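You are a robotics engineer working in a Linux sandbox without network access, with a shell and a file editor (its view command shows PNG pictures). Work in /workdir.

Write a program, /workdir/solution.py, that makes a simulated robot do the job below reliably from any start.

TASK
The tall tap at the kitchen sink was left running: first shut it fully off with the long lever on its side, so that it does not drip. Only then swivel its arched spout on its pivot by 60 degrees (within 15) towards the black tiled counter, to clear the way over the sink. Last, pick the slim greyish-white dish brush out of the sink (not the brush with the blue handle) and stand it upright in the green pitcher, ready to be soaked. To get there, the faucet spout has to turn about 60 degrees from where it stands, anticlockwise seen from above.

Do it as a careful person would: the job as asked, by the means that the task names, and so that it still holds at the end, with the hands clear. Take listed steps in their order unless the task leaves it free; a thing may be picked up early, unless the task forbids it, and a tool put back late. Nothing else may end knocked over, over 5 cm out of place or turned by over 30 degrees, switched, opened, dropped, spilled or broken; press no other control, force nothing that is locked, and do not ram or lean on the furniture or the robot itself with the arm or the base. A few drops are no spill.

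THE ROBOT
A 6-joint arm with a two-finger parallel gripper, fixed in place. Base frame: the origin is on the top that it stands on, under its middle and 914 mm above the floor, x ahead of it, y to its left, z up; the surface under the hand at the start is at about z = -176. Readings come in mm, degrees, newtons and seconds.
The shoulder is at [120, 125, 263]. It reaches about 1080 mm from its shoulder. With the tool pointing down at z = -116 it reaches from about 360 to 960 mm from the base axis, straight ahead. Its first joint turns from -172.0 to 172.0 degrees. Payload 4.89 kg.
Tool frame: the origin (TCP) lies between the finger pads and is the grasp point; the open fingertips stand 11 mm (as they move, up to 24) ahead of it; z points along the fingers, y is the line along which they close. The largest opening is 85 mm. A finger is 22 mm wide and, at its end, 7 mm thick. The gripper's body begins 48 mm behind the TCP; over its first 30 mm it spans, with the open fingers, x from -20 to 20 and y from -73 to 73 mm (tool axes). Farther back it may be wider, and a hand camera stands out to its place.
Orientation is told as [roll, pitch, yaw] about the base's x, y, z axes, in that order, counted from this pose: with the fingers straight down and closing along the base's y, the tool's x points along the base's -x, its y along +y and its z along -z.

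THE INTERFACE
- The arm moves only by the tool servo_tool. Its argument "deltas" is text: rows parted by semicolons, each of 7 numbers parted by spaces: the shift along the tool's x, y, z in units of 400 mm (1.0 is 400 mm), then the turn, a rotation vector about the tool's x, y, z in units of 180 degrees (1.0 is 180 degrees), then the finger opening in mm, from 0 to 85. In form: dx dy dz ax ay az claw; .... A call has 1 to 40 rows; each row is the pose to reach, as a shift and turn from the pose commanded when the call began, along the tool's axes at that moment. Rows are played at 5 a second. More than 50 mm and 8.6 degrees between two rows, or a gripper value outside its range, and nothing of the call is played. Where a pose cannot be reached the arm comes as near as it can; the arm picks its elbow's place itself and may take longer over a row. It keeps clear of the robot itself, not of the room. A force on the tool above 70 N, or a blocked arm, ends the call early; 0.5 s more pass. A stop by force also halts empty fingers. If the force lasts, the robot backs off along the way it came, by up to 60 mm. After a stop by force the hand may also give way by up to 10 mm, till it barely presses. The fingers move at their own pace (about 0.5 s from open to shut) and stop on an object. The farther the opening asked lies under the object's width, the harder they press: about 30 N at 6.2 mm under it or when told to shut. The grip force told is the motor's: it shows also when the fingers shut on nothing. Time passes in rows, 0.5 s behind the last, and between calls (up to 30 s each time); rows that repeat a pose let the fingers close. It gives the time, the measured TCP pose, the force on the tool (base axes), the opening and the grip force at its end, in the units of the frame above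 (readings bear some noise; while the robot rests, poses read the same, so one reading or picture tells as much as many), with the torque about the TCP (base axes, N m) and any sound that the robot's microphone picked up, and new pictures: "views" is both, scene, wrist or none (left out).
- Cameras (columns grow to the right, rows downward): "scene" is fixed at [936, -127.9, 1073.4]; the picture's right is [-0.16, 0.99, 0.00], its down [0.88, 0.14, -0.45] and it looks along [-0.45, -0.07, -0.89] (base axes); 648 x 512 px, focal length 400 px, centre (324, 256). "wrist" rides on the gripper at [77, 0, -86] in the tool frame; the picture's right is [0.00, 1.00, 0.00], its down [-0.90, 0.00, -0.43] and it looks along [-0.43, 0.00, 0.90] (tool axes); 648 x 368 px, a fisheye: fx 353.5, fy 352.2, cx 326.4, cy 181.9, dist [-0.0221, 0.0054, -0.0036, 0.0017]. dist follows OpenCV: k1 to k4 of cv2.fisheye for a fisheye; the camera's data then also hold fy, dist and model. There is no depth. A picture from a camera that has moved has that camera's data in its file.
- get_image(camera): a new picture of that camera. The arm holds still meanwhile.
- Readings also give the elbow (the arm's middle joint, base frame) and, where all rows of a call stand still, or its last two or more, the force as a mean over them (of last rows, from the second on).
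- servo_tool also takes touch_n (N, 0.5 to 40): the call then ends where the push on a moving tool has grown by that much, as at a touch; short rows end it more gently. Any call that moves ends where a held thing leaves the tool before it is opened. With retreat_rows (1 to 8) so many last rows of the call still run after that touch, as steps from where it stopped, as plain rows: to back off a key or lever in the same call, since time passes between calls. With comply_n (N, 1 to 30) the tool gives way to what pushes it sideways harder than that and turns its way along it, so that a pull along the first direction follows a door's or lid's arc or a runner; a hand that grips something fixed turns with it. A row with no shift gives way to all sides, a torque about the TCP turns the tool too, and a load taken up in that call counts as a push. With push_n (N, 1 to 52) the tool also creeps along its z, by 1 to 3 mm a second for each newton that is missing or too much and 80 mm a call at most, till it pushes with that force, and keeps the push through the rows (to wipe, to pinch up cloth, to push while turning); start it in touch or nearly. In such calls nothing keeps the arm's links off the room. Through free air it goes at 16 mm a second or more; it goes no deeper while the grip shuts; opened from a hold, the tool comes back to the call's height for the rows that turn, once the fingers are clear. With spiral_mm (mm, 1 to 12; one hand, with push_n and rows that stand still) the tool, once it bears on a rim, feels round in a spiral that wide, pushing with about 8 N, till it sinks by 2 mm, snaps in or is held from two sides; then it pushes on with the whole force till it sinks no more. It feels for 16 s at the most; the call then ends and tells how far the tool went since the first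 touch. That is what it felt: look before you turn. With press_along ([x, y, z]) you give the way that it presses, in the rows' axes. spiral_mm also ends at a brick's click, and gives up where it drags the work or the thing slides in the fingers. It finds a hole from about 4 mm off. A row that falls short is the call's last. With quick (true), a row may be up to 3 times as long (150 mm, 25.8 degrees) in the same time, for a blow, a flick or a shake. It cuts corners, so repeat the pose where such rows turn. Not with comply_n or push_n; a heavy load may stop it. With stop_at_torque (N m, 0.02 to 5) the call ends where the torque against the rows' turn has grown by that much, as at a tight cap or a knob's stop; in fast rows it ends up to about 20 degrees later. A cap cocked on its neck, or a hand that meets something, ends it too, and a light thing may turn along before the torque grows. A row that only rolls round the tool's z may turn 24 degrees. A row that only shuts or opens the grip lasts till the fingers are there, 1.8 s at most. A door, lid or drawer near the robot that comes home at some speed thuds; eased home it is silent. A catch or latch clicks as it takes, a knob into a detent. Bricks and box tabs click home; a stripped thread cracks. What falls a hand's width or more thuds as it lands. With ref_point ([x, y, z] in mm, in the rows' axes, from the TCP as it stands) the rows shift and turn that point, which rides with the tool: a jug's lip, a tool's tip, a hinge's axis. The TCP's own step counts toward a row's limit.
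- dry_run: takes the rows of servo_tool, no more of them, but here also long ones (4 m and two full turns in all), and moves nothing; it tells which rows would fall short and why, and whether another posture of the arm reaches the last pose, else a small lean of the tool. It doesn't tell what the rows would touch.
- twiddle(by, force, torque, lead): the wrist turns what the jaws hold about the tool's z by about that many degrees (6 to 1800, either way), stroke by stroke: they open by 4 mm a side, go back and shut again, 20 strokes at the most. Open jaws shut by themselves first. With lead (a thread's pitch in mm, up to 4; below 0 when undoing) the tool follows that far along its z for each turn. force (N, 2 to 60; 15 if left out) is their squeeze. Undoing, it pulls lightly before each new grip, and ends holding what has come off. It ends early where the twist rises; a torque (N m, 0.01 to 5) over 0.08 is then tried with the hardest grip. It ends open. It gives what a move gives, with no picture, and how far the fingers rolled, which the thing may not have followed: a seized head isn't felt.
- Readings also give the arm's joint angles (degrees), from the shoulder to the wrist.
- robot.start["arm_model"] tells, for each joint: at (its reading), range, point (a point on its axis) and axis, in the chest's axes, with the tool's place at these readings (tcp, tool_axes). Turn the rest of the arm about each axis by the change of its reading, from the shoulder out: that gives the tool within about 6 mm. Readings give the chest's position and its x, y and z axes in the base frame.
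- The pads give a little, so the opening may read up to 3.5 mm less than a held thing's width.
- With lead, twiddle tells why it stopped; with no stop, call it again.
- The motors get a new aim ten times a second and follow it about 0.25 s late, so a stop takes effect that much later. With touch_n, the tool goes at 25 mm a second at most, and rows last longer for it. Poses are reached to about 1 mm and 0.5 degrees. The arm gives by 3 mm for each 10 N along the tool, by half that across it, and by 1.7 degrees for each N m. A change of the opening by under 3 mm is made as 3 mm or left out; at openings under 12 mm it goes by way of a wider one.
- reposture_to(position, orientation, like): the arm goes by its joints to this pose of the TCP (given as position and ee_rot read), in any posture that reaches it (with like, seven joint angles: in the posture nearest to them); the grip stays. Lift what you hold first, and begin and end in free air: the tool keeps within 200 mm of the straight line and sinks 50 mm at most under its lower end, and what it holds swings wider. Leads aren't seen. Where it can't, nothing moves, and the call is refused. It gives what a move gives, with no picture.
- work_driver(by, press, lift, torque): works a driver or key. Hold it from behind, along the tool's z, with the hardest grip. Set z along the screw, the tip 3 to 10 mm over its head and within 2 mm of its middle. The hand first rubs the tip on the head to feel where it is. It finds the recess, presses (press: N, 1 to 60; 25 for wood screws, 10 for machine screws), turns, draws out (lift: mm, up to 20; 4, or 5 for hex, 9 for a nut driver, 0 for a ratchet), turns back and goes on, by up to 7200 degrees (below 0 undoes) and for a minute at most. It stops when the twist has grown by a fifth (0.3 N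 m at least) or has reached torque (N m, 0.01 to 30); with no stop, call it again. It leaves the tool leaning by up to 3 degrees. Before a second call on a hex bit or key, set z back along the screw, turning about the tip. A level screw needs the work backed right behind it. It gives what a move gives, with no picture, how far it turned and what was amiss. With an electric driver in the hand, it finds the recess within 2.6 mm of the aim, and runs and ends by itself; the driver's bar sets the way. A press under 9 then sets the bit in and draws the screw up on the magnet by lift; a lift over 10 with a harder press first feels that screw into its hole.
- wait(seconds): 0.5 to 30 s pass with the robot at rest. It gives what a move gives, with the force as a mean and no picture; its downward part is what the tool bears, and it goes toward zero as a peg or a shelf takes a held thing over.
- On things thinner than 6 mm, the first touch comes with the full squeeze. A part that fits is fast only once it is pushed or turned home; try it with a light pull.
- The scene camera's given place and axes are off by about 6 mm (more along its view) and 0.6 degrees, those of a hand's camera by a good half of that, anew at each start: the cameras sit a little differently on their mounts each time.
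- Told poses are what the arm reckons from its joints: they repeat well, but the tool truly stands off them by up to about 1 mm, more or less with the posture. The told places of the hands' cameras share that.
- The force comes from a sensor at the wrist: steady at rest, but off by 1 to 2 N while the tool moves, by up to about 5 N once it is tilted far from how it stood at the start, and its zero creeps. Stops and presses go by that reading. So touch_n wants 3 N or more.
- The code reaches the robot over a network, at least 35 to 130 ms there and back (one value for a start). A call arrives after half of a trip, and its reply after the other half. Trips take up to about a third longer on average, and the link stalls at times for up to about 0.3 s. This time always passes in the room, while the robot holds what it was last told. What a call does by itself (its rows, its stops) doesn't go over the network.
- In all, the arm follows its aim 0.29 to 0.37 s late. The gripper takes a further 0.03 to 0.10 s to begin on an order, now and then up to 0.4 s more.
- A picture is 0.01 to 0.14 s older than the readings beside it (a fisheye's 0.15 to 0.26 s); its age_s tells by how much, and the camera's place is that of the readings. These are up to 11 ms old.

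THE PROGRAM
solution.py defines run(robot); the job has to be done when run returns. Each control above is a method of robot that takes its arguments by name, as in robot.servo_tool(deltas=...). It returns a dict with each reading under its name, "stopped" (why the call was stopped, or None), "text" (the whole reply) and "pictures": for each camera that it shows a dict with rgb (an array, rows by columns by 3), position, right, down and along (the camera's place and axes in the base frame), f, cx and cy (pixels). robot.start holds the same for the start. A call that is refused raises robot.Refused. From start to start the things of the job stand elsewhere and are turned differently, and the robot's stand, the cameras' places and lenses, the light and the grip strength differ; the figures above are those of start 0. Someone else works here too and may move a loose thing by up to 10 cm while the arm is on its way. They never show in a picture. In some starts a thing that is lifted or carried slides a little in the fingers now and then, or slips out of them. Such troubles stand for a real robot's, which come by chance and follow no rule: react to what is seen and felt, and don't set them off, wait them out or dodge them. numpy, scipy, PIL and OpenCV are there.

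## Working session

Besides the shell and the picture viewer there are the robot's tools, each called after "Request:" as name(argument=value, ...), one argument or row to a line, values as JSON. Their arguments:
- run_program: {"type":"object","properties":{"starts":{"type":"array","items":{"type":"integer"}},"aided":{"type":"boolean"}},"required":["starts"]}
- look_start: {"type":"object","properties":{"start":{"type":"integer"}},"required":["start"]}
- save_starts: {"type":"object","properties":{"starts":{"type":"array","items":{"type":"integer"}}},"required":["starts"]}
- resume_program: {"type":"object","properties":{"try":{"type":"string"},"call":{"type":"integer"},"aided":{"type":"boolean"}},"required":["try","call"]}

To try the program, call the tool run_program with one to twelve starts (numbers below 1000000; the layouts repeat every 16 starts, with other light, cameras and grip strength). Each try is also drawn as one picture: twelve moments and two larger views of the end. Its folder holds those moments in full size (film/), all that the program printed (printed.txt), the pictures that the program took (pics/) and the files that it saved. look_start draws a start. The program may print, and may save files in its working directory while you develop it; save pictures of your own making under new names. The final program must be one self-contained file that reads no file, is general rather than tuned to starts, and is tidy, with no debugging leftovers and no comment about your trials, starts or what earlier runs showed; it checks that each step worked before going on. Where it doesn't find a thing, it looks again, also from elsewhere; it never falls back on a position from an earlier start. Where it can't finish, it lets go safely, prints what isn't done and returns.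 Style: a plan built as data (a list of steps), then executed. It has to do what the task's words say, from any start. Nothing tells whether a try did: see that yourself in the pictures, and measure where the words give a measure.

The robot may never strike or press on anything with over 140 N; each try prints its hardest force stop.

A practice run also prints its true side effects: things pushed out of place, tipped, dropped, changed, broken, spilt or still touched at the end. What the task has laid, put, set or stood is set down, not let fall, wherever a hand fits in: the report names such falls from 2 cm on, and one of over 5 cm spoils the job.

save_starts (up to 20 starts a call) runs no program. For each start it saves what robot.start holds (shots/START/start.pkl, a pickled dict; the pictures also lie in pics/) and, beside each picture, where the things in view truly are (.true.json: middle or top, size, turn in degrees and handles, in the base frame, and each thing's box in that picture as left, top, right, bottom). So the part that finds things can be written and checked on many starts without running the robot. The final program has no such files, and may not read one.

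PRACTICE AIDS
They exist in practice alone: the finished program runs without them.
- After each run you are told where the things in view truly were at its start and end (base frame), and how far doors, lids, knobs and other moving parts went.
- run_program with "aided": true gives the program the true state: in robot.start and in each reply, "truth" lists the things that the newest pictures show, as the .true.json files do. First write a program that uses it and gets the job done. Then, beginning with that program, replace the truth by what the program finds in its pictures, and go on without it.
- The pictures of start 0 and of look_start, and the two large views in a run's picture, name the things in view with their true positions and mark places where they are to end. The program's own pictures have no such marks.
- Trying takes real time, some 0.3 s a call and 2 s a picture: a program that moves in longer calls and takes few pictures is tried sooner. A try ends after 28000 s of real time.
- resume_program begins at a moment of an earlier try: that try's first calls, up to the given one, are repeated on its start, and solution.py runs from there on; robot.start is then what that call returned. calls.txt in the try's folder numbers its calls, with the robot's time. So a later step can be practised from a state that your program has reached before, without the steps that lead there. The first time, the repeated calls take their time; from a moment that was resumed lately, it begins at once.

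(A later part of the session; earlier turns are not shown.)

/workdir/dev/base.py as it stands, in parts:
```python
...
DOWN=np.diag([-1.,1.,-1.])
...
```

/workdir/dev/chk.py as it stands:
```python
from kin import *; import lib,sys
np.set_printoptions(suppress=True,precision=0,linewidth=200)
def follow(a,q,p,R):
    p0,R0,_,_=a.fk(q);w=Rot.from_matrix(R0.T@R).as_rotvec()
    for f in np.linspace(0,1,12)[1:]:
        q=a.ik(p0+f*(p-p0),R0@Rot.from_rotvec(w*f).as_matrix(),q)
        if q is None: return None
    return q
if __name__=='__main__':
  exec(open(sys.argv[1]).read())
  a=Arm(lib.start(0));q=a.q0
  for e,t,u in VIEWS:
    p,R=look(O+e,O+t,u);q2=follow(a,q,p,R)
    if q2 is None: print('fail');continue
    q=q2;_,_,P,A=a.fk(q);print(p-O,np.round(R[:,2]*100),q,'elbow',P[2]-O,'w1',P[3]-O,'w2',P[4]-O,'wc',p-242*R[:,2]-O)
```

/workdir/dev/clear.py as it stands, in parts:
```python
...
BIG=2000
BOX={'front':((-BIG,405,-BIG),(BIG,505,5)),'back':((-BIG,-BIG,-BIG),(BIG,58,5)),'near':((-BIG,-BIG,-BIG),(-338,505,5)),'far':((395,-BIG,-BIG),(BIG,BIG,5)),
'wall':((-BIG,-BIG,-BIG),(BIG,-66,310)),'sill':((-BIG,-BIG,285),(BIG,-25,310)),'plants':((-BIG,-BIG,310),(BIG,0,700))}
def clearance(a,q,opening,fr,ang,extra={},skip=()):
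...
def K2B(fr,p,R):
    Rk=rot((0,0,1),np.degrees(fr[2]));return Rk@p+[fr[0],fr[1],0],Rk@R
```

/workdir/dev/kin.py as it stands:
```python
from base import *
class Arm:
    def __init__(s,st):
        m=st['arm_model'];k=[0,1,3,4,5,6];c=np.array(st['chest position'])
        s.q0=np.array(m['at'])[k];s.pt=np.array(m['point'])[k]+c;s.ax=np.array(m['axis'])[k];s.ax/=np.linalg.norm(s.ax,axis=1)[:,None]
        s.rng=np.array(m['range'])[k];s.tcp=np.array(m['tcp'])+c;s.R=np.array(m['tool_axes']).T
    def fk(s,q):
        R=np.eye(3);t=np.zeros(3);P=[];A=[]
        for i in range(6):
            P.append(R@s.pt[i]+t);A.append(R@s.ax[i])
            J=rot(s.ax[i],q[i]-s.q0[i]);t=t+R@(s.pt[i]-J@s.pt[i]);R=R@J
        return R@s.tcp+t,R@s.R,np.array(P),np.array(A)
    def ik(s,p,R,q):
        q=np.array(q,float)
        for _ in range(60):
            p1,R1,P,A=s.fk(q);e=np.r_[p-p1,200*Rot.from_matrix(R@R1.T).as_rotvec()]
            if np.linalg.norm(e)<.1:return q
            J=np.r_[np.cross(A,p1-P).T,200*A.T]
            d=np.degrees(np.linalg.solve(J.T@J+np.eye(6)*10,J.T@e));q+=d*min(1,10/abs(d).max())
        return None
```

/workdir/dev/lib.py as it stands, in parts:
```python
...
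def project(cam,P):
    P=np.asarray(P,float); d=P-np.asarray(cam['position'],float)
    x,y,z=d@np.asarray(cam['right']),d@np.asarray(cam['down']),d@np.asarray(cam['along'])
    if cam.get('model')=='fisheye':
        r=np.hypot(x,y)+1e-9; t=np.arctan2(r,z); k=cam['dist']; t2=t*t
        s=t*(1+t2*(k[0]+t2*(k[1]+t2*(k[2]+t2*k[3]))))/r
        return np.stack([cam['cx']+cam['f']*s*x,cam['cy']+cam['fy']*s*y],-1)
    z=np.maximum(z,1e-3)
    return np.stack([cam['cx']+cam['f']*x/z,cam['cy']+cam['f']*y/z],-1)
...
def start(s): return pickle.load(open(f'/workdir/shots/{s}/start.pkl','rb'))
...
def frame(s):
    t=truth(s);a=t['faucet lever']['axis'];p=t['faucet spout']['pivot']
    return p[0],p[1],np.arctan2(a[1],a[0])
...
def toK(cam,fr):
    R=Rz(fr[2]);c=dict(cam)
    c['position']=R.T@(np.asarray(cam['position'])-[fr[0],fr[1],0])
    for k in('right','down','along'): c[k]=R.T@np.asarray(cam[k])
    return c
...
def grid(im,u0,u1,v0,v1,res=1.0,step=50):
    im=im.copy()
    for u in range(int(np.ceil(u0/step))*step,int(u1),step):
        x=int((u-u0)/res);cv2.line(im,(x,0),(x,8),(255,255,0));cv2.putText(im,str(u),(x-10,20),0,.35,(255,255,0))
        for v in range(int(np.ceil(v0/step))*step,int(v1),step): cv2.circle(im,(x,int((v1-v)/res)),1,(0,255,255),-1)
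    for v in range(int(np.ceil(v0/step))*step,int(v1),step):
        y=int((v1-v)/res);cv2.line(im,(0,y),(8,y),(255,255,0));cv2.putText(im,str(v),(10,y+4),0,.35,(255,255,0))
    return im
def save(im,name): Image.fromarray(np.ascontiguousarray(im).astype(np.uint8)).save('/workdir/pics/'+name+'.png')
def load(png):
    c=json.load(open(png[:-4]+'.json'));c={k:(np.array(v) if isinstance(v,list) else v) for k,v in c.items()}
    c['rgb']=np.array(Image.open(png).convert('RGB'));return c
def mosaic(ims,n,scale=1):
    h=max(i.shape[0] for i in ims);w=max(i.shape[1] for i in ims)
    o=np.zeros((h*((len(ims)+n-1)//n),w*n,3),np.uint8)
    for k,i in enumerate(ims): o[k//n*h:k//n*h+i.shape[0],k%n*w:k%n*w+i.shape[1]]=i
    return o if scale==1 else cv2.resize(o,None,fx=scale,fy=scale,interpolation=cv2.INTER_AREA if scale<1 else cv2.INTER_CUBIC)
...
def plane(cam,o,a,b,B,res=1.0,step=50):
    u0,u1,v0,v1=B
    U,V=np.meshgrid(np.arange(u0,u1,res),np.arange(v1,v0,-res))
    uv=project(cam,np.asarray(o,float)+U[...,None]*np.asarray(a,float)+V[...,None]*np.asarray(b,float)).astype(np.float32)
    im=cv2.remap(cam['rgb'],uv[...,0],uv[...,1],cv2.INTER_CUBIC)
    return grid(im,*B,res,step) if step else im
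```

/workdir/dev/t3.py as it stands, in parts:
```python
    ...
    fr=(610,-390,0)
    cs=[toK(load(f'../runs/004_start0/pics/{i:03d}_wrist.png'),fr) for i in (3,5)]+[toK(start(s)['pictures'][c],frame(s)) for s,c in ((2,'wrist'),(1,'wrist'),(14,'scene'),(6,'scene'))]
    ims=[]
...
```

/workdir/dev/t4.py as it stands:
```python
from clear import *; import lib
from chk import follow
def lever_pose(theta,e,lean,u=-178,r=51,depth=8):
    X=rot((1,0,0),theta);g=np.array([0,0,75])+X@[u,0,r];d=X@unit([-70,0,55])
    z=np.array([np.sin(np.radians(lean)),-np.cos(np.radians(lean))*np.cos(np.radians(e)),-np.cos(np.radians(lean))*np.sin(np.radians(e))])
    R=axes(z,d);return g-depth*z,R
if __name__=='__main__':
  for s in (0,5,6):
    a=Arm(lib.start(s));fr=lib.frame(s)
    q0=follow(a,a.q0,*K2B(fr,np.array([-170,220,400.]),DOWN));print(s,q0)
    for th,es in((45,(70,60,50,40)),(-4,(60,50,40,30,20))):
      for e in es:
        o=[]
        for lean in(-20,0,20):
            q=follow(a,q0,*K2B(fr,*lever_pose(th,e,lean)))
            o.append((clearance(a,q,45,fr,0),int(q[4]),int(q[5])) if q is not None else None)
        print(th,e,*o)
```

```bash
cd /workdir/dev; cat > t5.py <<'E'
from t4 import *
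import clear
BOX['plants']=((-BIG,-BIG,310),(BIG,-10,700))
a=Arm(lib.start(0));fr=lib.frame(0)
q0=follow(a,a.q0,*K2B(fr,np.array([-170,220,400.]),DOWN))
qf=a.ik(*K2B(fr,np.array([-170,220,400.]),DOWN),q0+[0,20,-20,180,-180,180]);print(q0,qf)
for name,qq in(('plain',q0),('flip',qf)):
  for th in(45,-4):
    print(name,th,'lean',list(range(-50,51,10)))
    for e in range(80,-11,-10):
        o=[]
        for lean in range(-50,51,10):
            q=follow(a,qq,*K2B(fr,*lever_pose(th,e,lean,depth=12)))
            if q is None: o.append('      -    ');continue
            c=clearance(a,q,40,fr,0)
            o.append('%4d %s%s %3d'%(c[0],c[1][0]+c[1][-1],c[2][:2],abs(q[4])))
        print('%3d'%e,*o)
E
python3 t5.py
```

```text
[-43. -13. 108.  95.  90. -43.] [-43.  14.  81. 275. -90. 137.]
plain 45 lean [-50, -40, -30, -20, -10, 0, 10, 20, 30, 40, 50]
 80  -62 fepl 129  -65 w1pl 124  -50 w1pl 118  -36 w1pl 111  -33 w2pl 103  -33 w2pl  94  -33 w2pl  85  -36 w2pl  74  -41 hdwa  63  -51 hdwa  52  -61 hdwa  41
 70  -51 w1pl 133  -36 w1pl 130  -18 w1pl 124   -3 w1pl 117  -19 fesm 109  -19 w1sm 100  -22 w1sm  90  -30 w2sm  78  -41 hdsm  66  -38 hdwa  54  -49 hdwa  42
 60  -34 w1pl 139  -10 w1pl 136    4 hdwa 131  -28 w1sm 124  -42 fesm 116  -36 w1sm 106  -22 w1sm  95  -35 w2sm  83  -37 hdsm  70  -23 hdwa  56  -36 hdwa  43
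 50   -9 w1pl 144    5 hdwa 142    8 hdwa 138  -23 fesm 131  -39 fesm 123  -37 w1sm 113  -21 w1sm 101  -32 w2sm  87  -34 w2sm  73  -10 hdsm  59  -23 hdwa  45
 40    5 hdwa 150    9 hdwa 149    6 fesm 145  -25 fesm 139  -42 fesm 130  -20 w1sm 119    2 w1sm 106  -30 w2sm  92  -31 w2sm  77  -23 hdsm  61  -18 hdsm  46
 30    7 hdwa 156   12 hdwa 156    5 fesm 153  -23 fesm 147  -43 fesm 137  -15 fesm 125   13 hdsm 112  -23 hdsm  96  -28 hdsm  80  -21 hdsm  63  -20 ewpl  47
 20    9 hdwa 161   16 hdwa 164    6 fesm 161  -14 fesm 154  -39 fesm 143  -32 fesm 131    2 fesm 116    1 w2sm 100  -16 hdsm  82  -27 hdsm  65  -38 ewpl  48
 10   11 hdwa 165   19 hdwa 171   14 fesm 169    4 fesm 159  -19 fesm 148  -46 fesm 134  -23 fesm 119    7 fene 102  -13 ewpl  84  -38 ewpl  66  -52 ewpl  48
  0    5 w1sp 167   22 hdwa 176  -32 w1ba 173  -13 w1ba 162    0 fesm 149  -29 fesm 136  -42 fesm 120  -36 fene 103  -36 fene  85  -49 ewpl  66  -61 ewpl  49
-10  -42 w1sp 165  -48 w1sp 171  -35 feba 169  -46 w1ba 159  -22 w1ba 148  -16 fesm 134  -46 fesm 119  -76 w1ne 102  -73 fene  84  -69 fene  66  -73 w2ne  48
plain -4 lean [-50, -40, -30, -20, -10, 0, 10, 20, 30, 40, 50]
 80  -51 w1pl 127  -33 w1pl 123  -18 w1pl 118   -4 w1pl 111    4 hdpl 103    4 hdpl  95   -7 hdsm  85  -17 hdsm  75  -35 hdsm  64  -32 hdsm  52  -20 hdwa  41
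 70  -27 w1pl 132   -5 w1pl 129    7 hdsp 124    6 w1sm 117    3 fesm 110    7 w1sm 101   -1 hdsm  91  -17 hdsm  79  -41 hdsm  67  -26 hdsm  55  -12 hdsm  42
 60   -5 w1pl 137   20 w1pl 135   21 hdsp 131  -12 w1sm 125  -17 fesm 117   -3 w1sm 107    7 hdsm  96  -13 hdsm  84  -42 hdsm  71  -21 hdsm  57  -15 hdsm  44
 50   12 w2sp 143   19 w2sp 141   11 hdsp 138  -28 w1sm 132  -29 w1sm 124   -6 w1sm 114   12 w1sm 103  -14 hdsm  89  -44 hdsm  75  -30 hdsm  60  -16 hdsm  45
 40    3 w2sp 148    4 hdsp 148   -4 hdsp 146  -28 w1sm 140  -38 fesm 132   -7 w1sm 122   20 hdsm 109  -15 hdsm  95  -49 hdsm  79  -20 hdsm  63  -23 hdsm  47
 30   -4 w2sp 154   -7 hdsp 156  -13 hdsp 154  -12 w1sm 148  -21 fesm 140   -4 fesm 129   23 hdsm 115   -9 hdsm 100  -30 hdsm  83  -10 hdsm  65  -17 hdsm  48
 20  -12 w2sp 159   -8 hdsp 163  -14 hdsp 162    1 fesm 156  -14 fesm 147  -16 fesm 134    4 fesm 120   14 hdsm 104    1 hdsm  86  -15 ewpl  67  -36 ewpl  49
 10  -15 w2sp 162    0 w2sp 169   11 hdsp 170   13 fesm 163   -4 fesm 152  -26 fesm 139  -23 fesm 124    6 fesm 106    1 ewpl  88  -31 ewpl  68  -50 ewpl  50
  0   10 w2sp 164  -19 w2sp 173    5 w1ba 176   24 w1ba 166   13 fesm 154  -19 fesm 140  -48 fesm 125  -21 fene 107  -21 fene  88  -42 ewpl  69  -59 ewpl  50
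-10  -19 w1sp 162  -17 w1sp 169   20 fesm 189  -14 w1ba 163   10 w1ba 152   -5 fesm 139  -34 fesm 124  -61 w1ne 106  -58 fene  88  -54 fene  68  -65 ewpl  50
flip 45 lean [-50, -40, -30, -20, -10, 0, 10, 20, 30, 40, 50]
 80 -138 w1wa 129  -90 fewa 124  -92 fepl 118 -114 fepl 111 -125 fepl 103 -134 fepl  94 -130 fepl  85 -124 fepl  74 -119 fepl  63 -101 fepl  52  -89 fepl  41
 70 -120 w1wa 133  -92 fewa 130  -84 fepl 124  -96 fepl 117 -109 fepl 109 -113 fepl 100 -116 fepl  90 -111 fepl  78  -97 fepl  66  -91 fepl  54  -80 fepl  42
 60  -96 w1wa 139  -87 w1wa 136  -68 fepl 131  -78 fepl 124  -90 fepl 116  -99 w1pl 106  -91 w1pl  95  -84 w1pl  83  -80 w1pl  70  -73 fepl  56  -64 fepl  43
 50  -74 w1wa 144  -61 w1wa 142  -54 fesi 138  -59 fepl 131  -73 w1pl 123  -61 w1pl 113  -51 w1pl 101  -45 w1pl  87  -41 w1pl  73  -43 w1pl  59  -40 fepl  45
 40  -53 w1wa 150  -47 w1sp 149  -31 fesi 145  -41 w1si 139  -39 w1pl 130  -25 w1pl 119  -15 w1pl 106  -28 w2sm  92  -38 w2sm  77  -23 hdsm  61  -18 hdsm  46
 30  -37 w1sp 156  -53 w1sp 156  -18 w1sp 153  -14 w1si 147   -8 w1pl 137    1 w1sm 125  -27 fesm 112  -23 hdsm  96  -34 w2sm  80  -21 hdsm  63  -17 hdsm  47
 20  -55 w1sp 161  -53 w1sp 164   -8 w1sp 161   16 w1si 154   27 w1pl 143  -14 w1sm 131  -43 w1sm 116  -27 w1sm 100  -29 w2sm  82  -27 hdsm  65  -20 hdsm  48
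 10  -48 w1sp 165  -48 w1sp 171   11 w1sp 169   21 w2sp 159   21 fesm 148  -25 fesm 134  -47 w1sm 119  -24 w1sm 102  -21 w2sm  84  -21 hdsm  66  -16 hdsm  48
  0  -36 feba 167  -36 feba 176   15 w2sp 173   33 fesm 162   -1 fesm 149  -42 fesm 136  -24 w1sm 120   -6 w1sm 103   -4 w2sm  85  -15 hdsm  66  -15 hdsm  48
-10  -54 w1ba 165    4 w1ba 171   14 fesm 169    3 fesm 159  -25 fesm 148  -39 fesm 134    2 fesm 119   25 hdsm 102    4 hdsm  84  -12 hdsm  66  -14 hdsm  48
flip -4 lean [-50, -40, -30, -20, -10, 0, 10, 20, 30, 40, 50]
 80 -106 w1wa 127  -77 fewa 123  -85 fepl 118 -107 fepl 111 -121 fepl 103 -123 fepl  95 -128 fepl  85 -122 fepl  75 -107 fepl  64  -96 fepl  52  -79 fepl  41
 70  -81 w1wa 132  -77 w1wa 129  -73 fepl 124  -91 fepl 117 -109 w1pl 110 -104 w1pl 101  -96 w1pl  90  -89 w1pl  79  -83 w1pl  67  -79 w1pl  55  -62 fepl  42
 60  -56 w1wa 137  -48 w1wa 135  -52 fepl 131  -75 w1pl 125  -73 w1pl 117  -64 w1pl 107  -55 w1pl  96  -48 w1pl  84  -44 w1pl  71  -42 w1pl  57  -46 w1pl  44
 50  -34 w1wa 143  -47 w1sp 141  -48 w1si 138  -50 w1pl 132  -37 w1pl 124  -25 w1pl 114  -16 w1pl 103  -14 hdsm  89  -44 hdsm  75  -30 hdsm  60  -16 hdsm  45
 40  -46 fesp 148  -45 w1sp 148  -17 w1si 146  -20 w1pl 140   -4 w1pl 132    9 w1pl 122   14 fesm 109  -15 hdsm  95  -49 hdsm  79  -20 hdsm  63  -23 hdsm  47
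 30  -59 fesp 154  -43 fesp 155  -13 hdsp 154    4 w2sp 148   22 w2sp 140   15 w1sm 129   -8 w1sm 115   -9 hdsm 100  -30 hdsm  83  -10 hdsm  65  -17 hdsm  48
 20  -48 w1sp 159  -36 w1sp 163  -14 hdsp 162   -9 w2sp 156   22 w2sp 147   -2 w1sm 134  -25 fesm 120    3 w1sm 104    1 hdsm  86    9 hdsm  67   -5 hdsm  49
 10  -26 w1sp 162  -19 w1sp 169    8 w2sp 170  -14 w2sp 163   37 hdsm 152  -21 w1sm 139  -25 fesm 124    7 w1sm 106   17 w2sm  88   18 w2sm  68    5 hdsm  50
  0  -21 feba 164  -15 w1ba 173  -11 w2sp 176   24 w2sp 166    9 w1sm 154  -41 w1sm 140  -16 w1sm 125   16 w1sm 107   30 w1sm  88   29 w2sm  69   14 hdsm  50
-10  -36 w1ba 162   18 w1ba 169    3 w1sp 189   12 fesm 163   -6 fesm 152  -19 fesm 139    6 fesm 124   44 w1sm 106   38 w2ne  88   35 w2ne  68   21 hdsm  50
```

```bash
cd /workdir/dev; cat > t6.py <<'E'
from lib import *
fr=(610,-390,0)
cs=[toK(load(f'../runs/004_start0/pics/{i:03d}_wrist.png'),fr) for i in (0,1,2,3,4,5,6,7,11,12)]
B=(-130,110,-30,340);res=.4
acc=0
for c in cs:
    st=[]
    for u in list(range(-450,-380,10))+list(range(-260,-200,5))+list(range(-120,-50,10))+list(range(50,120,10)):
        st.append(plane(c,(u,0,0),(0,1,0),(0,0,1),B,res,0).astype(np.float32))
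    st=np.array(st);st[st.sum(-1)==0]=np.nan
    m=np.nan_to_num(np.nanmedian(st,0));m=cv2.GaussianBlur(m,(0,0),2)
    g=np.sqrt((cv2.Sobel(m,5,1,0)**2+cv2.Sobel(m,5,0,1)**2).sum(-1));acc=acc+np.minimum(g,40)
im=np.repeat(np.clip(acc/acc.max()*255,0,255)[...,None],3,2).astype(np.uint8)
a=grid(im,*B,res,20)
z=[cv2.resize(cs[i]['rgb'][y:y+150,x:x+220],None,fx=3,fy=3,interpolation=cv2.INTER_CUBIC) for i,x,y in((6,100,120),(3,100,20))]
save(mosaic([a,np.vstack(z)],2),'a')
E
python3 t6.py 2>/dev/null
```

```text
(no output)
```

View /workdir/pics/a.png

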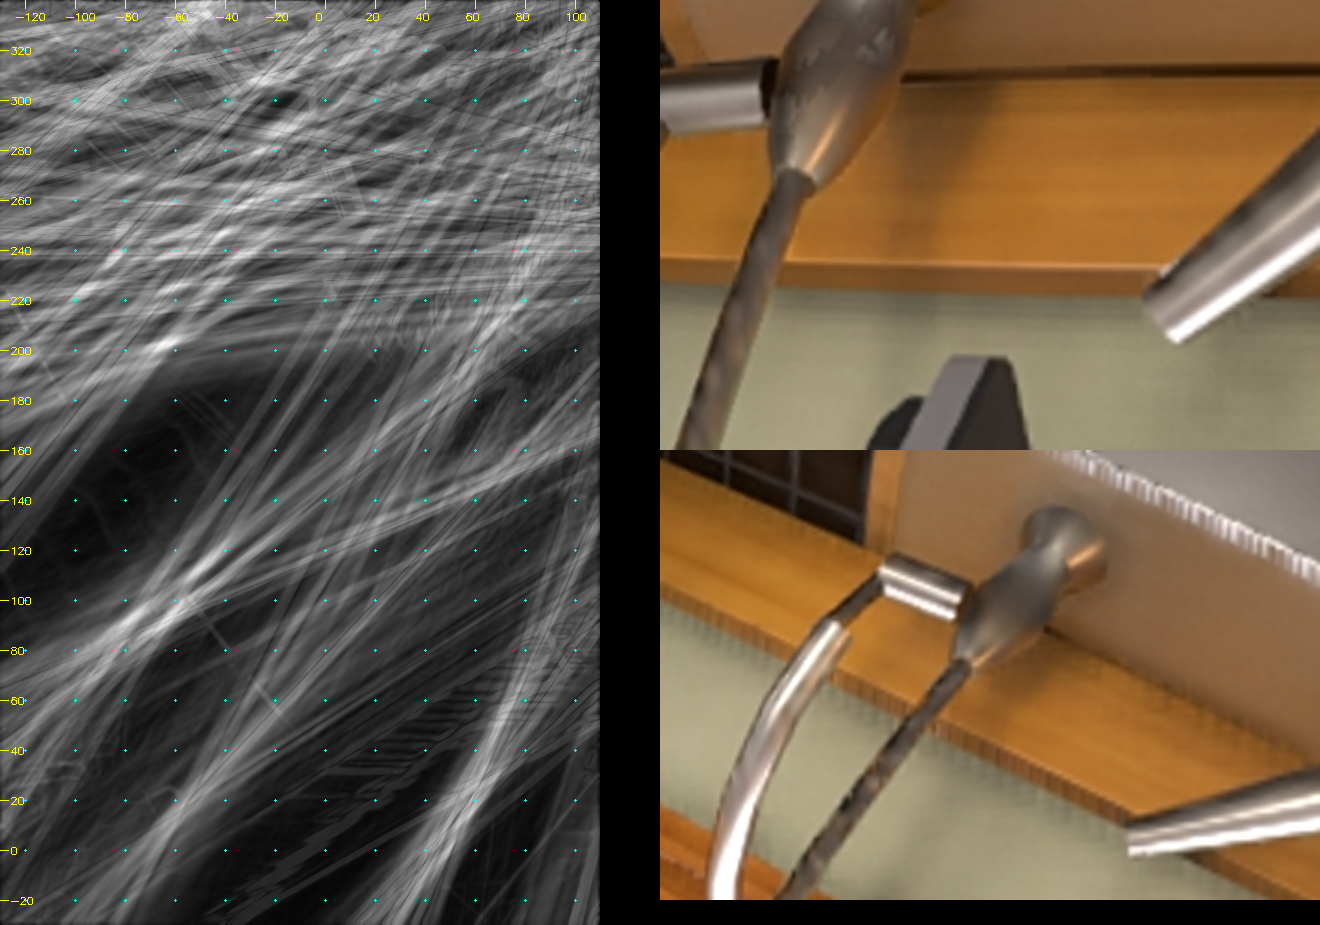

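```bash
mkdir -p /workdir/dev/parts; cd /workdir/dev/parts; cat > 10_geometry.py <<'E'
import cv2
import numpy as np
from scipy import ndimage
from scipy.spatial.transform import Rotation

X, Y, Z = np.eye(3)
DOWN = np.diag([-1.0, 1.0, -1.0])


class Trouble(Exception):
    """A step could not be done or could not be confirmed."""


# ---------------------------------------------------------------- geometry

def unit(v):
    v = np.asarray(v, float)
    return v / np.maximum(np.linalg.norm(v, axis=-1, keepdims=True), 1e-9)


def spin(axis, degrees):
    """Rotation matrix about a unit axis."""
    return cv2.Rodrigues(np.asarray(axis, float) * np.radians(degrees))[0]


def turn_between(a, b):
    """Rotation vector (degrees, in the axes a) that takes the axes a to the axes b."""
    return Rotation.from_matrix(a.T @ b).as_rotvec(degrees=True)


def tool_axes(z, towards_x):
    """Tool axes with the fingers along z and the hand camera on the side of towards_x."""
    z = unit(z)
    x = unit(towards_x - np.dot(towards_x, z) * z)
    return np.stack([x, np.cross(z, x), z], axis=1)


def heading(azimuth, dip=0.0):
    """Unit vector at an azimuth from x, dipping below the horizontal (degrees)."""
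    a, d = np.radians([azimuth, dip])
    return np.array([np.cos(a) * np.cos(d), np.sin(a) * np.cos(d), -np.sin(d)])


def balls(knots, step=20.0):
    """Spheres (x, y, z, radius) along a tube given by its knots (x, y, z, radius)."""
    knots = np.asarray(knots, float)
    return np.vstack([np.linspace(a, b, int(np.linalg.norm((b - a)[:3]) / step) + 2)
                      for a, b in zip(knots, knots[1:])])


def placed(spheres, axes, origin):
    """Spheres or knots, turned by the axes and shifted to the origin."""
    spheres = np.asarray(spheres, float)
    return np.c_[spheres[:, :3] @ axes.T + origin, spheres[:, 3]]


E
cat > 20_shapes.py <<'E'
# ---------------------------------------------------------------- shapes
# The shapes are given in the sink's own frame (mm): the origin lies under the spout's
# pivot, x runs along the wall away from the black tiles, y from the wall over the basin.

RIM_Z = 4.0
RIM = (-398.0, 438.0, -66.0, 451.0)          # steel top: x from, to, y from, to
BASIN = (-342.0, 400.0, 54.0, 410.0)         # its opening
TILES_X = -420.0
COUNTER_Y = 497.0
DRAIN = np.array([30.0, 210.0, -186.0])
LEVER_PIVOT = np.array([0.0, 0.0, 75.0])     # the lever turns about x and is shut at 0 degrees
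LEVER = np.array([(-28, 0, 0, 22), (-65, 0, -2, 21), (-127, 0, 11, 13), (-197, 0, 66, 6.5)])
SPOUT = np.array([(0, 0, 135, 13.5)]
                 + [(0, 105 - 105 * np.cos(t), 295 + 105 * np.sin(t), 13.5)
                    for t in np.radians(np.linspace(0, 155, 12))]
                 + [(0, 247, 232, 24)])
TAP_BODY = [(0, 0, 5, 30), (0, 0, 110, 28)]
SMALL_TAP = [(-296, -10, 0, 18), (-296, -10, 100, 8), (-296, -10, 235, 7), (-293, 15, 282, 7),
             (-289, 60, 296, 7), (-284, 110, 280, 7), (-280, 145, 232, 7)]
SOAP = [(265, -10, 5, 42), (270, -10, 145, 35)]


def lever_knots(angle):
    return placed(LEVER, spin(X, angle), LEVER_PIVOT)


def spout_knots(angle):
    return placed(SPOUT, spin(Z, angle), 0.0)


E
cat > 30_views.py <<'E'
# ---------------------------------------------------------------- pictures

class View:
    """One picture with its camera, and a mask of what the robot itself does not hide."""

    def __init__(self, name, picture, robot_spheres):
        self.name, self.lens = name, picture
        self.origin = np.array(picture["position"], float)
        self.axes = unit([picture["right"], picture["down"], picture["along"]]).T
        self.rgb = np.asarray(picture["rgb"], np.float32)
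        red, green, blue = np.moveaxis(self.rgb, 2, 0)
        self.colour = np.dstack([(red + green + blue) / 3, red - blue, 2 * green - red - blue])
        self.free = np.zeros(red.shape, np.uint8)
        self.free[3:-3, 3:-3] = 1
        local = (robot_spheres[:, :3] - self.origin) @ self.axes
        for centre, radius in zip(local, robot_spheres[:, 3]):
            distance = np.linalg.norm(centre)
            if centre[2] > max(radius, 0.4 * distance):
                size = picture["f"] * (radius + 4) / (distance if name == "wrist" else centre[2])
                cv2.circle(self.free, np.int32(self.pixels(centre)), int(size) + 4, 0, -1)

    def pixels(self, local):
        """Pixel places of points given in the camera's axes."""
        lens = self.lens
        x, y, z = np.moveaxis(local, -1, 0)
        if lens.get("model") == "fisheye":
            radius = np.hypot(x, y) + 1e-9
            angle = np.minimum(np.arctan2(radius, z), 1.4)
            scale = angle * np.polyval([*lens["dist"][::-1], 1.0], angle ** 2) / radius
        else:
            scale = 1 / np.maximum(z, 1.0)
        return np.stack([lens["cx"] + lens["f"] * x * scale,
                         lens["cy"] + lens.get("fy", lens["f"]) * y * scale], axis=-1)


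def sample(image, pixels, border=cv2.BORDER_REPLICATE):
    """Values of an image at pixel places of any shape."""
    flat = np.clip(pixels.reshape(-1, 2), -1e4, 1e4).astype(np.float32)
    padded = np.vstack([flat, np.zeros((-len(flat) % 1024, 2), np.float32)]).reshape(-1, 1024, 2)
    values = cv2.remap(image, padded, None, cv2.INTER_LINEAR, borderMode=border)
    return values.reshape(-1, *image.shape[2:])[:len(flat)].reshape(pixels.shape[:-1] + image.shape[2:])


def flat_grid(x_from, x_to, y_from, y_to, step, z):
    """Points of a level plane, as rows along y and columns along x."""
    xs, ys = np.meshgrid(np.arange(x_from, x_to, step), np.arange(y_from, y_to, step))
    return np.dstack([xs, ys, np.full(xs.shape, float(z))])


def tube_outline(knots, eye, step):
    """Points, tangents and outward normals of a tube's two edges as seen from the eye."""
    points, tangents, normals = [], [], []
    for a, b in zip(knots, knots[1:]):
        count = max(1, round(np.linalg.norm((b - a)[:3]) / step))
        middle = a + np.outer((np.arange(count) + 0.5) / count, b - a)
        side = unit(np.cross((b - a)[:3], middle[:, :3] - eye))
        for normal in (side, -side):
            points.append(middle[:, :3] + normal * middle[:, 3:])
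            tangents.append(unit((b - a)[:3] + normal * (b - a)[3]))
            normals.append(normal)
    return np.vstack(points), np.vstack(tangents), np.vstack(normals)


def straight_outline(start, end, outward, step=25.0):
    """Points, tangents and outward normals of a straight edge."""
    start, end = np.array(start, float), np.array(end, float)
    points = np.linspace(start, end, int(np.linalg.norm(end - start) / step) + 1)
    return points, np.tile(unit(end - start), (len(points), 1)), np.tile(outward, (len(points), 1))


def sink_edges():
    """The sink's straight edges, each with the change of colour expected across it."""
    x0, x1, _, y1 = RIM
    bx0, bx1, by0, by1 = BASIN
    warmer, either = (0.0, 1.0, 0.0), None
    return [
        (straight_outline((x0 + 15, y1, RIM_Z), (x1 - 15, y1, RIM_Z), Y), warmer),
        (straight_outline((x0, 40, RIM_Z), (x0, y1 - 15, RIM_Z), -X), warmer),
        (straight_outline((x1, 60, RIM_Z), (x1, y1 - 15, RIM_Z), X), warmer),
        (straight_outline((TILES_X, -40, 0), (TILES_X, COUNTER_Y - 20, 0), X), (0.5, 0.8, 0.0)),
        (straight_outline((bx0 + 50, by1, RIM_Z), (bx1 - 50, by1, RIM_Z), Y), either),
        (straight_outline((bx0 + 50, by0, RIM_Z), (bx1 - 50, by0, RIM_Z), -Y), either),
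        (straight_outline((bx0, by0 + 50, RIM_Z), (bx0, by1 - 50, RIM_Z), -X), either),
        (straight_outline((bx1, by0 + 50, RIM_Z), (bx1, by1 - 50, RIM_Z), X), either),
    ]


class Kitchen:
    """Where the sink stands, how its tap is set and how the cameras sit on their mounts.

    All of it is one vector, fitted to the edges seen in the pictures taken so far.
    """

    SINK, LEVER_ANGLE, SPOUT_ANGLE = slice(0, 4), 4, 5
    MOUNT = {"wrist": slice(6, 12), "scene": slice(12, 18)}
    SPREAD = np.array([50, 50, 3, 5, 10, 10] + [3] * 3 + [0.35] * 3 + [6, 6, 10] + [0.6] * 3)

    def __init__(self, x, y, yaw):
        self.state = np.r_[x, y, 0.0, yaw, 45.0, 0.0, np.zeros(12)]
        self.prior = self.state.copy()

    lever = property(lambda self: self.state[self.LEVER_ANGLE])
    spout = property(lambda self: self.state[self.SPOUT_ANGLE])

    def frame(self, state=None):
        """Origin and axes of the sink's frame in the robot's base frame."""
        sink = (self.state if state is None else state)[self.SINK]
        return sink[:3], spin(Z, sink[3])

    def camera(self, view, state=None):
        """True place and axes of a view's camera in the sink's frame."""
        state = self.state if state is None else state
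        origin, axes = self.frame(state)
        error = state[self.MOUNT[view.name]]
        return (axes.T @ (view.origin + view.axes @ error[:3] - origin),
                axes.T @ view.axes @ spin(error[3:], 1.0))

    def project(self, view, points, state=None):
        eye, axes = self.camera(view, state)
        return view.pixels((points - eye) @ axes)

    def seen(self, view, points, image=None):
        """What a view shows at these points, and whether it shows them at all."""
        pixels = self.project(view, points)
        free = sample(view.free, pixels, cv2.BORDER_CONSTANT) > 0
        return sample(view.colour if image is None else image, pixels), free

    def edge_strength(self, view, outline, change, reach):
        """Edge strength across each point of an outline, every half pixel within the reach."""
        points, tangents, normals = outline
        pixels = self.project(view, points)
        along = unit(self.project(view, points + tangents) - pixels)
        across = along[:, ::-1] * [1, -1]
        across *= np.sign(np.sum(across * (self.project(view, points + normals) - pixels), 1))[:, None]
        offsets = np.arange(-reach - 1, reach + 1.25, 0.5)
        spots = (pixels[:, None, None] + across[:, None, None] * offsets[:, None, None]
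                 + along[:, None, None] * np.arange(-3, 4, 1.5)[:, None])
        profile = sample(view.colour, spots).mean(axis=2)
        slope = profile[:, 4:] - profile[:, :-4]
        strength = (np.linalg.norm(slope * [0.6, 1.0, 1.2], axis=2) if change is None
                    else np.maximum(slope @ change, 0))
        free = sample(view.free, spots[:, [0, -1], 2], cv2.BORDER_CONSTANT).all(axis=1)
        return strength * free[:, None], offsets[2:-2], pixels, across, free

    def outlines(self, view, state, parts):
        """The named parts' outlines in a view, each with its change of colour."""
        eye = self.camera(view, state)[0]
        found = sink_edges() if "sink" in parts else []
        if "lever" in parts:
            found = found + [(tube_outline(lever_knots(state[self.LEVER_ANGLE])[1:], eye, 8.0), None)]
        if "spout" in parts:
            found = found + [(tube_outline(spout_knots(state[self.SPOUT_ANGLE]), eye, 16.0), None)]
        return found

    def match(self, view, parts, reach):
        """The nearest strong edge for each outline point: pixel, direction and weight."""
        rows = []
        for outline, change in self.outlines(view, self.state, parts):
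            strength, offsets, pixels, across, _ = self.edge_strength(view, outline, change, reach)
            best = np.argmax(strength * np.exp(-0.7 * (offsets / reach) ** 2), axis=1)
            near = np.abs(offsets - offsets[best][:, None]) <= 1.0
            peak = (strength * near) ** 3
            offset = peak @ offsets / (peak.sum(axis=1) + 1e-6)
            weight = np.clip((strength[np.arange(len(best)), best] - 5) / 20, 0, 1)
            rows.append(np.c_[pixels + across * offset[:, None], across, weight])
        return np.vstack(rows)

    def misfit(self, view, parts, matches, state):
        points = np.vstack([outline[0] for outline, _ in self.outlines(view, state, parts)])
        return np.sum((self.project(view, points, state) - matches[:, :2]) * matches[:, 2:4], axis=1)

    def fit(self, shown, reaches):
        """Fits the state to (view, parts) pairs; gives the share of the edges that agree."""
        for reach in reaches:
            matches = [self.match(view, parts, reach) for view, parts in shown]
            weight = np.concatenate([m[:, 4] for m in matches])

            def misfits(state):
                return np.concatenate([self.misfit(view, parts, m, state)
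                                       for (view, parts), m in zip(shown, matches)])

            error = misfits(self.state)
            slopes = np.stack([(misfits(self.state + step) - error) * 100
                               for step in np.diag(self.SPREAD) / 100], axis=1)
            drift, change = (self.state - self.prior) / self.SPREAD, np.zeros(len(self.SPREAD))
            for scale in np.geomspace(reach / 2, max(0.7, reach / 6), 6):
                trust = 0.1 * weight / (1 + ((error + slopes @ change) / scale) ** 2) ** 2
                change = -np.linalg.solve(slopes.T * trust @ slopes + np.eye(len(change)),
                                          slopes.T * trust @ error + drift)
            self.state = self.state + change * self.SPREAD
        return np.sum(weight * (np.abs(error + slopes @ change) < 1.2)) / max(weight.sum(), 1.0)

    def measure_angle(self, views, part, angles):
        """The angle at which the lever's or spout's outline fits best, and how clearly."""
        index = self.LEVER_ANGLE if part == "lever" else self.SPOUT_ANGLE
        scores = []
        for angle in angles:
            state, strengths = self.state.copy(), []
            state[index] = angle
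            for view in views:
                (outline, _), = self.outlines(view, state, [part])
                strength, _, _, _, free = self.edge_strength(view, outline, None, 0.5)
                strengths.append(np.tanh(strength.mean(axis=1)[free] / 25))
            strengths = np.concatenate(strengths)
            scores.append(strengths.sum() / (len(strengths) + 10))
        return angles[np.argmax(scores)], np.max(scores) - np.median(scores)


def search_sink(views):
    """The sink's rough place: grey steel, framed by wood, with black tiles at one end."""
    step, size = 10.0, 1500
    grid = flat_grid(-size, size, -size, size, step, RIM_Z)
    plain = Kitchen(0.0, 0.0, 0.0)
    wood, black, count = np.zeros((3, *grid.shape[:2]), np.float32)
    for view in views:
        colour, free = plain.seen(view, grid)
        warmth = colour[..., 1] / (colour[..., 0] + 25)
        wood += free * np.clip((warmth - 0.38) / 0.15, -1, 1)
        black += free * np.clip((60 - colour[..., 0]) / 25, -1, 1)
        count += free
    maps = np.dstack([wood, black]) / np.maximum(count, 1)[..., None]

    def inside(x, y, x0, x1, y0, y1):
        return ((x > x0) & (x < x1) & (y > y0) & (y < y1)).astype(np.float32)

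    best = (-np.inf,)
    around = flat_grid(-700, 701, -700, 701, step, 0)
    for yaw in range(-180, 180, 2):
        x, y, _ = np.moveaxis(around @ spin(Z, yaw), 2, 0)
        steel = inside(x, y, *RIM[:2], BASIN[2], RIM[3])
        frame = inside(x, y, TILES_X, RIM[1] + 70, 0, COUNTER_Y) - inside(x, y, *RIM)
        border = steel - inside(x, y, RIM[0] + 50, RIM[1] - 50, 0, RIM[3] - 50)
        tiles = inside(x, y, TILES_X - 90, TILES_X, RIM[2], COUNTER_Y - 40)
        pattern = np.dstack([frame / frame.sum() - (border / border.sum() + steel / steel.sum()) / 2,
                             (tiles / tiles.sum() - frame / frame.sum()) / 2])
        _, score, _, (column, row) = cv2.minMaxLoc(cv2.matchTemplate(maps, pattern, cv2.TM_CCORR))
        best = max(best, (score, column * step - size + 700, row * step - size + 700, yaw))
    return best


E
cat > 40_arm.py <<'E'
# ---------------------------------------------------------------- the arm

WRIST_TO_TCP = 242.0
CAMERA_IN_TOOL = np.array([77.0, 0.0, -86.0])
CAMERA_AXES = tool_axes([-0.43, 0.0, 0.90], X)
STAND = np.vstack([balls([(-74, -162, 100, 24), (-74, -162, 1100, 24)], 30),
                   balls([(60, 0, 100, 75), (60, 0, 290, 65)], 40)])


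def hand_spheres(opening):
    """The wrist, the gripper and its camera, in the tool's frame."""
    half = opening / 2
    tip = 24 - 13 * (opening / 85) ** 2
    tubes = [[(0, 0, -262, 41), (0, 0, -100, 40)],
             [(40, 0, -120, 12), (83, 0, -103, 24)],
             [(-46, 0, -110, 18), (-46, 0, -78, 18)]]
    for side in (-1, 1):
        tubes.append([(0, side * 20, -80, 22), (0, side * (22 + 0.75 * half), -52, 20),
                      (0, side * (half + 12), tip - 45, 14)])
        tubes += [[(edge, side * (half + 5), tip - 35, 6), (edge, side * (half + 3.5), tip - 4.5, 4.5)]
                  for edge in (-7, 7)]
    return np.vstack([balls(tube, 12) for tube in tubes])


class Arm:
    """Kinematics and rough shape of the arm, in the base frame."""

    MOVING = [0, 1, 3, 4, 5, 6]

    def __init__(self, start):
        model, chest = start["arm_model"], np.array(start["chest position"])
        self.at, self.range, self.points, self.joint_axes = (
            np.array(model[key], float)[self.MOVING] for key in ("at", "range", "point", "axis"))
        self.points, self.joint_axes = self.points + chest, unit(self.joint_axes)
        self.tcp, self.axes = model["tcp"] + chest, unit(model["tool_axes"]).T

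    def forward(self, joints):
        """Tool position and axes, and a point and the axis of each joint."""
        turn, shift, points, axes = np.eye(3), np.zeros(3), [], []
        for point, axis, change in zip(self.points, self.joint_axes, joints - self.at):
            points.append(turn @ point + shift)
            axes.append(turn @ axis)
            turn = turn @ spin(axis, change)
            shift = points[-1] - turn @ point
        return turn @ self.tcp + shift, turn @ self.axes, np.array(points), np.array(axes)

    def inverse(self, position, axes, joints):
        """Joint angles near the given ones for a pose, or None if it is out of easy reach."""
        for _ in range(25):
            tcp, tool, points, hinges = self.forward(joints)
            error = np.r_[position - tcp, 200 * cv2.Rodrigues(axes @ tool.T)[0].ravel()]
            if np.linalg.norm(error) < 1.0:
                within = np.all((joints > self.range[:, 0] + 4) & (joints < self.range[:, 1] - 4))
                return joints if within and joints[2] > 12 and abs(joints[4]) > 15 else None
            slopes = np.r_[np.cross(hinges, tcp - points).T, 200 * hinges.T]
            change = np.degrees(np.linalg.solve(slopes.T @ slopes + 10 * np.eye(6), slopes.T @ error))
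            joints = joints + change * min(1.0, 15 / np.abs(change).max())
        return None

    def links(self, joints):
        """Spheres round the links: the upper arm with the elbow, and the forearm with the wrist."""
        tcp, tool, points, hinges = self.forward(joints)
        _, shoulder, elbow, wrist, bend, _ = points
        left, centre = hinges[1], tcp - WRIST_TO_TCP * tool[:, 2]
        extra = (centre - bend) / 10

        def link(a, b, radius, count):
            return np.c_[np.linspace(a, b, count), np.full(count, radius)]

        upper = [link(shoulder, elbow + 131 * left, 58, 10), link(elbow + 140 * left, elbow, 60, 5)]
        lower = [link(elbow, wrist, 40, 20), link(wrist - 20 * left, wrist + 120 * left, 41, 8),
                 link(bend - extra, centre + extra, 41, 7)]
        return np.vstack(upper), np.vstack(lower)


E
cd ..; cat > build.sh <<'E'
#!/bin/bash
cd /workdir/dev; cat parts/*.py > sol.py
E
chmod +x build.sh; ./build.sh; cat > v1.py <<'E'
import lib,time,sys
from sol import *
np.set_printoptions(suppress=True,precision=1,linewidth=200)
def mkviews(d,arm=None):
    arm=arm or Arm(d)
    q=np.array(d['joint angles'])[Arm.MOVING]
    R=Rotation.from_euler('xyz',d['ee_rot'],degrees=True).as_matrix()@DOWN
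    H=placed(hand_spheres(d['opening']),R,np.array(d['position']))
    S=np.vstack([*arm.links(q),H,STAND])
    return {n:View(n,p,S) for n,p in d['pictures'].items()}
if __name__=='__main__':
  for s in lib.ALL:
    d=lib.start(s);V=mkviews(d);fr=lib.frame(s);t=time.time()
    b=search_sink(list(V.values()));t1=time.time()
    k=Kitchen(*b[1:]);g=k.fit([(v,['sink']) for v in V.values()],[10,6,4,3])
    print(s,'%.2f'%b[0],np.array(b[1:])-[fr[0],fr[1],np.degrees(fr[2])],'%.2f'%g,k.state[:4]-[fr[0],fr[1],0,np.degrees(fr[2])],k.state[6:],'%.1f %.1f'%(t1-t,time.time()-t1))
E
python3 v1.py
```

```text
0 6.91 [10. 10.  0.] 1.00 [4.8 1.6 0.3 0.1] [-0.3  0.2  0.6 -0.1 -0.1  0.1  1.7 -1.3  1.   0.3  0.2 -0.4] 0.8 0.1
1 5.31 [0. 0. 0.] 0.93 [ 6.  -2.9  0.6 -0. ] [-0.2 -1.  -0.4  0.1 -0.  -0.1 -3.8 -1.2  7.   0.4 -0.7  0.3] 0.8 0.1
2 6.05 [-10.  30.   0.] 0.84 [-1.4 34.6 -0.3  0.1] [-1.  -0.1 -0.3 -0.1 -0.2 -0.   4.  -0.8 -0.2  0.1  0.8 -0. ] 0.8 0.1
3 6.20 [-10.   0.   0.] 0.97 [-7.7 -3.5  1.1 -0.2] [-0.  -0.3  0.6  0.  -0.   0.1  0.1  0.6  4.7 -0.1 -0.1 -0.3] 0.8 0.1
4 6.90 [0. 0. 0.] 0.95 [3.5 1.8 0.5 0. ] [-0.3  0.2  0.2 -0.1 -0.  -0.   1.4  0.3  5.1 -0.   0.4  0.1] 0.8 0.1
5 4.65 [4. 7. 1.] 0.90 [-4.5 -4.4  0.9  0. ] [ 0.6  0.5  0.4 -0.1  0.1  0.   1.3 -2.4  9.5  0.5  0.3 -0. ] 0.8 0.1
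6 4.86 [-6. 16.  1.] 0.97 [-8.5  3.2  0.6 -0.1] [ 0.6 -0.6  0.7  0.1  0.2  0.1 -1.9  0.9 -5.4 -0.2 -0.3  0.1] 0.8 0.1
7 6.33 [10.  0.  0.] 0.95 [ 7.5 -8.4  1.3 -0.2] [ 0.6 -0.6  1.2  0.2  0.1 -0.   1.6 -1.6  1.1  0.5  0.2 -0.1] 0.8 0.1
8 7.07 [-20.  10.   0.] 0.88 [-7.4  1.5 -0.6  0.1] [ 0.5 -0.1 -0.3  0.1  0.   0.1  1.4  1.5 -3.8 -0.3  0.5 -0.2] 0.8 0.1
9 5.57 [-860.  310.    0.] 0.62 [-857.9  316.6   -0.     0.4] [ 0.   0.   0.   0.   0.   0.  -0.1 -0.1 -0.1  0.  -0.  -0. ] 0.8 0.1
10 6.76 [10. 10.  0.] 0.96 [-3.3  0.9 -0.4 -0.1] [-0.3  1.  -0.  -0.3 -0.  -0.1 -3.3  1.7 -0.  -0.4 -0.6  0.2] 0.8 0.1
11 6.16 [-20. 120.   0.] 0.92 [-3.9 98.1  1.6  0.2] [-0.4 -0.7  0.8  0.2 -0.1 -0.   1.8  1.2  5.6 -0.3  0.3  0. ] 0.8 0.1
12 6.35 [  0. -10.   0.] 0.98 [  0.  -13.4   1.4  -0.7] [ 0.1 -0.3  0.6  0.1 -0.  -0.  -0.4  0.9  7.4 -0.1 -0.1  0.1] 0.8 0.1
13 6.17 [-10. -10.   0.] 0.90 [  3.6 -10.    0.7   0.1] [ 0.2 -0.9  0.7  0.2  0.1  0.   1.9 -0.7 -2.7  0.2  0.5 -0.1] 0.8 0.1
14 5.61 [0. 0. 0.] 0.98 [-4.2 -9.5  0.9 -0.2] [ 0.5 -0.2  0.8  0.   0.  -0.  -0.7 -1.4  2.6  0.4 -0.2  0. ] 0.8 0.1
15 5.86 [0. 0. 0.] 0.98 [ 1.7 -9.1  1.2  0.1] [ 0.6 -0.6  0.8  0.2  0.1 -0.  -2.  -0.9  3.4  0.2 -0.4  0.1] 0.8 0.1
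16 6.31 [-10.   0.   0.] 0.86 [-7.9 -2.   1.4 -0.5] [ 0.2 -0.4  1.3  0.2 -0.  -0.   1.1  0.1 -0.   0.   0.2  0. ] 0.8 0.1
17 5.93 [ 0. 10.  0.] 0.95 [-2.5 -2.6  0.4  0.3] [ 0.7  0.1  0.1 -0.   0.1 -0.   2.4 -1.2  5.1  0.3  0.6  0.1] 0.8 0.1
18 5.53 [  0. -10.   0.] 0.82 [-3.8 -4.   1.3 -0.3] [-0.4 -0.6  0.8  0.1  0.   0.  -1.6  0.7  3.  -0.2 -0.2  0.1] 0.8 0.1
19 4.54 [ 0. 30.  0.] 0.88 [-4.1  4.2  1.5  0.1] [ 0.3  0.2  0.4  0.   0.   0.1  1.2 -0.1 13.6  0.2  0.4 -0.3] 0.8 0.1
20 6.88 [-20.   0.   0.] 1.00 [-5.  -3.8 -0.1 -0.1] [ 0.1 -0.  -0.6  0.   0.   0.  -0.5  1.3  3.9 -0.3 -0.1 -0. ] 0.8 0.1
21 5.26 [ 4. -3.  1.] 0.95 [-2.  -3.3 -0.1  0.1] [-0.2 -0.3 -0.2  0.1 -0.   0.   0.5  1.4 -3.  -0.3  0.1 -0.1] 0.8 0.1
22 4.83 [ 4. -4.  1.] 0.84 [-2.3 -4.7 -0.1 -0.2] [-0.1 -0.1  0.1 -0.  -0.  -0.  -0.2  0.3 -2.1  0.  -0.1  0.1] 0.8 0.1
23 5.40 [-10.   0.   0.] 0.95 [-2.  -5.7  0.9  0.2] [ 0.2 -0.7  0.7  0.1  0.1 -0.  -0.9  1.  -1.4 -0.2 -0.2  0.2] 0.8 0.1
24 6.76 [0. 0. 0.] 0.98 [ 3.4 -7.8  0.4  0.1] [ 0.4 -0.3  0.3  0.   0.1 -0.  -1.5 -0.2 -0.   0.1 -0.2  0.2] 0.8 0.1
25 7.02 [0. 0. 0.] 0.98 [ 6.5 -1.6  0.4 -0.1] [-0.  -0.1  0.1  0.1  0.  -0.1  0.  -0.1  3.4 -0.   0.1  0.3] 0.8 0.1
26 6.26 [-10. 120.   0.] 0.89 [ -3.9 107.8  -0.1   0.6] [-0.1  0.1 -0.1 -0.  -0.  -0.   0.3 -0.4  0.1  0.1  0.1  0. ] 0.8 0.1
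27 6.80 [0. 0. 0.] 0.99 [-0.4 -8.8  0.8 -0. ] [ 0.3 -0.3  0.1  0.   0.  -0.1  1.  -0.5  6.7  0.1  0.3  0.1] 0.8 0.1
28 6.80 [-10. -10.   0.] 0.89 [ 2.1 -5.7  0.7  0.1] [-0.2 -0.5 -0.3  0.  -0.   0.1 -0.8 -1.2 10.2  0.2 -0.1 -0.1] 0.8 0.1
29 6.88 [-10.   0.   0.] 0.95 [ 1.4  3.1  0.8 -0.1] [-0.4 -0.4  0.1  0.  -0.1  0.1 -1.5  1.7  5.8 -0.3 -0.3 -0.1] 0.8 0.1
30 5.59 [ 0. 50.  0.] 0.93 [-1.8 39.8  0.1  0.3] [ 0.2  0.4 -0.1 -0.1  0.1 -0.   0.9  1.2  3.  -0.3  0.2  0.1] 0.8 0.1
31 6.07 [0. 0. 0.] 0.91 [ 3.8 -2.9  0.8  0.2] [ 0.  -0.1  0.2  0.  -0.   0.   0.   0.7  6.1 -0.1 -0.1 -0.1] 0.8 0.1
37 4.88 [ 4. -3.  1.] 0.99 [-6.  -1.7  0.4 -0. ] [-0.   0.1  0.3 -0.  -0.  -0.  -0.5 -0.3  1.9  0.2 -0.1 -0. ] 0.8 0.1
38 4.31 [-246.  506.   45.] 0.67 [-260.8  503.3    0.    44.5] [ 0.   0.   0.   0.   0.   0.   0.   0.2  0.2 -0.1  0.   0. ] 0.8 0.1
53 5.19 [ 4.  7. -1.] 0.99 [-5.4 -1.3  0.6 -0.3] [ 0.3  0.2  0.4 -0.1  0.1 -0.  -1.7  0.6  2.4 -0.  -0.3  0.2] 0.8 0.1
54 4.04 [-156.  486.   45.] 0.52 [-164.5  494.7    0.    44.9] [-0.  -0.   0.  -0.  -0.  -0.   0.   0.2  0.1 -0.1 -0.   0. ] 0.8 0.1
```

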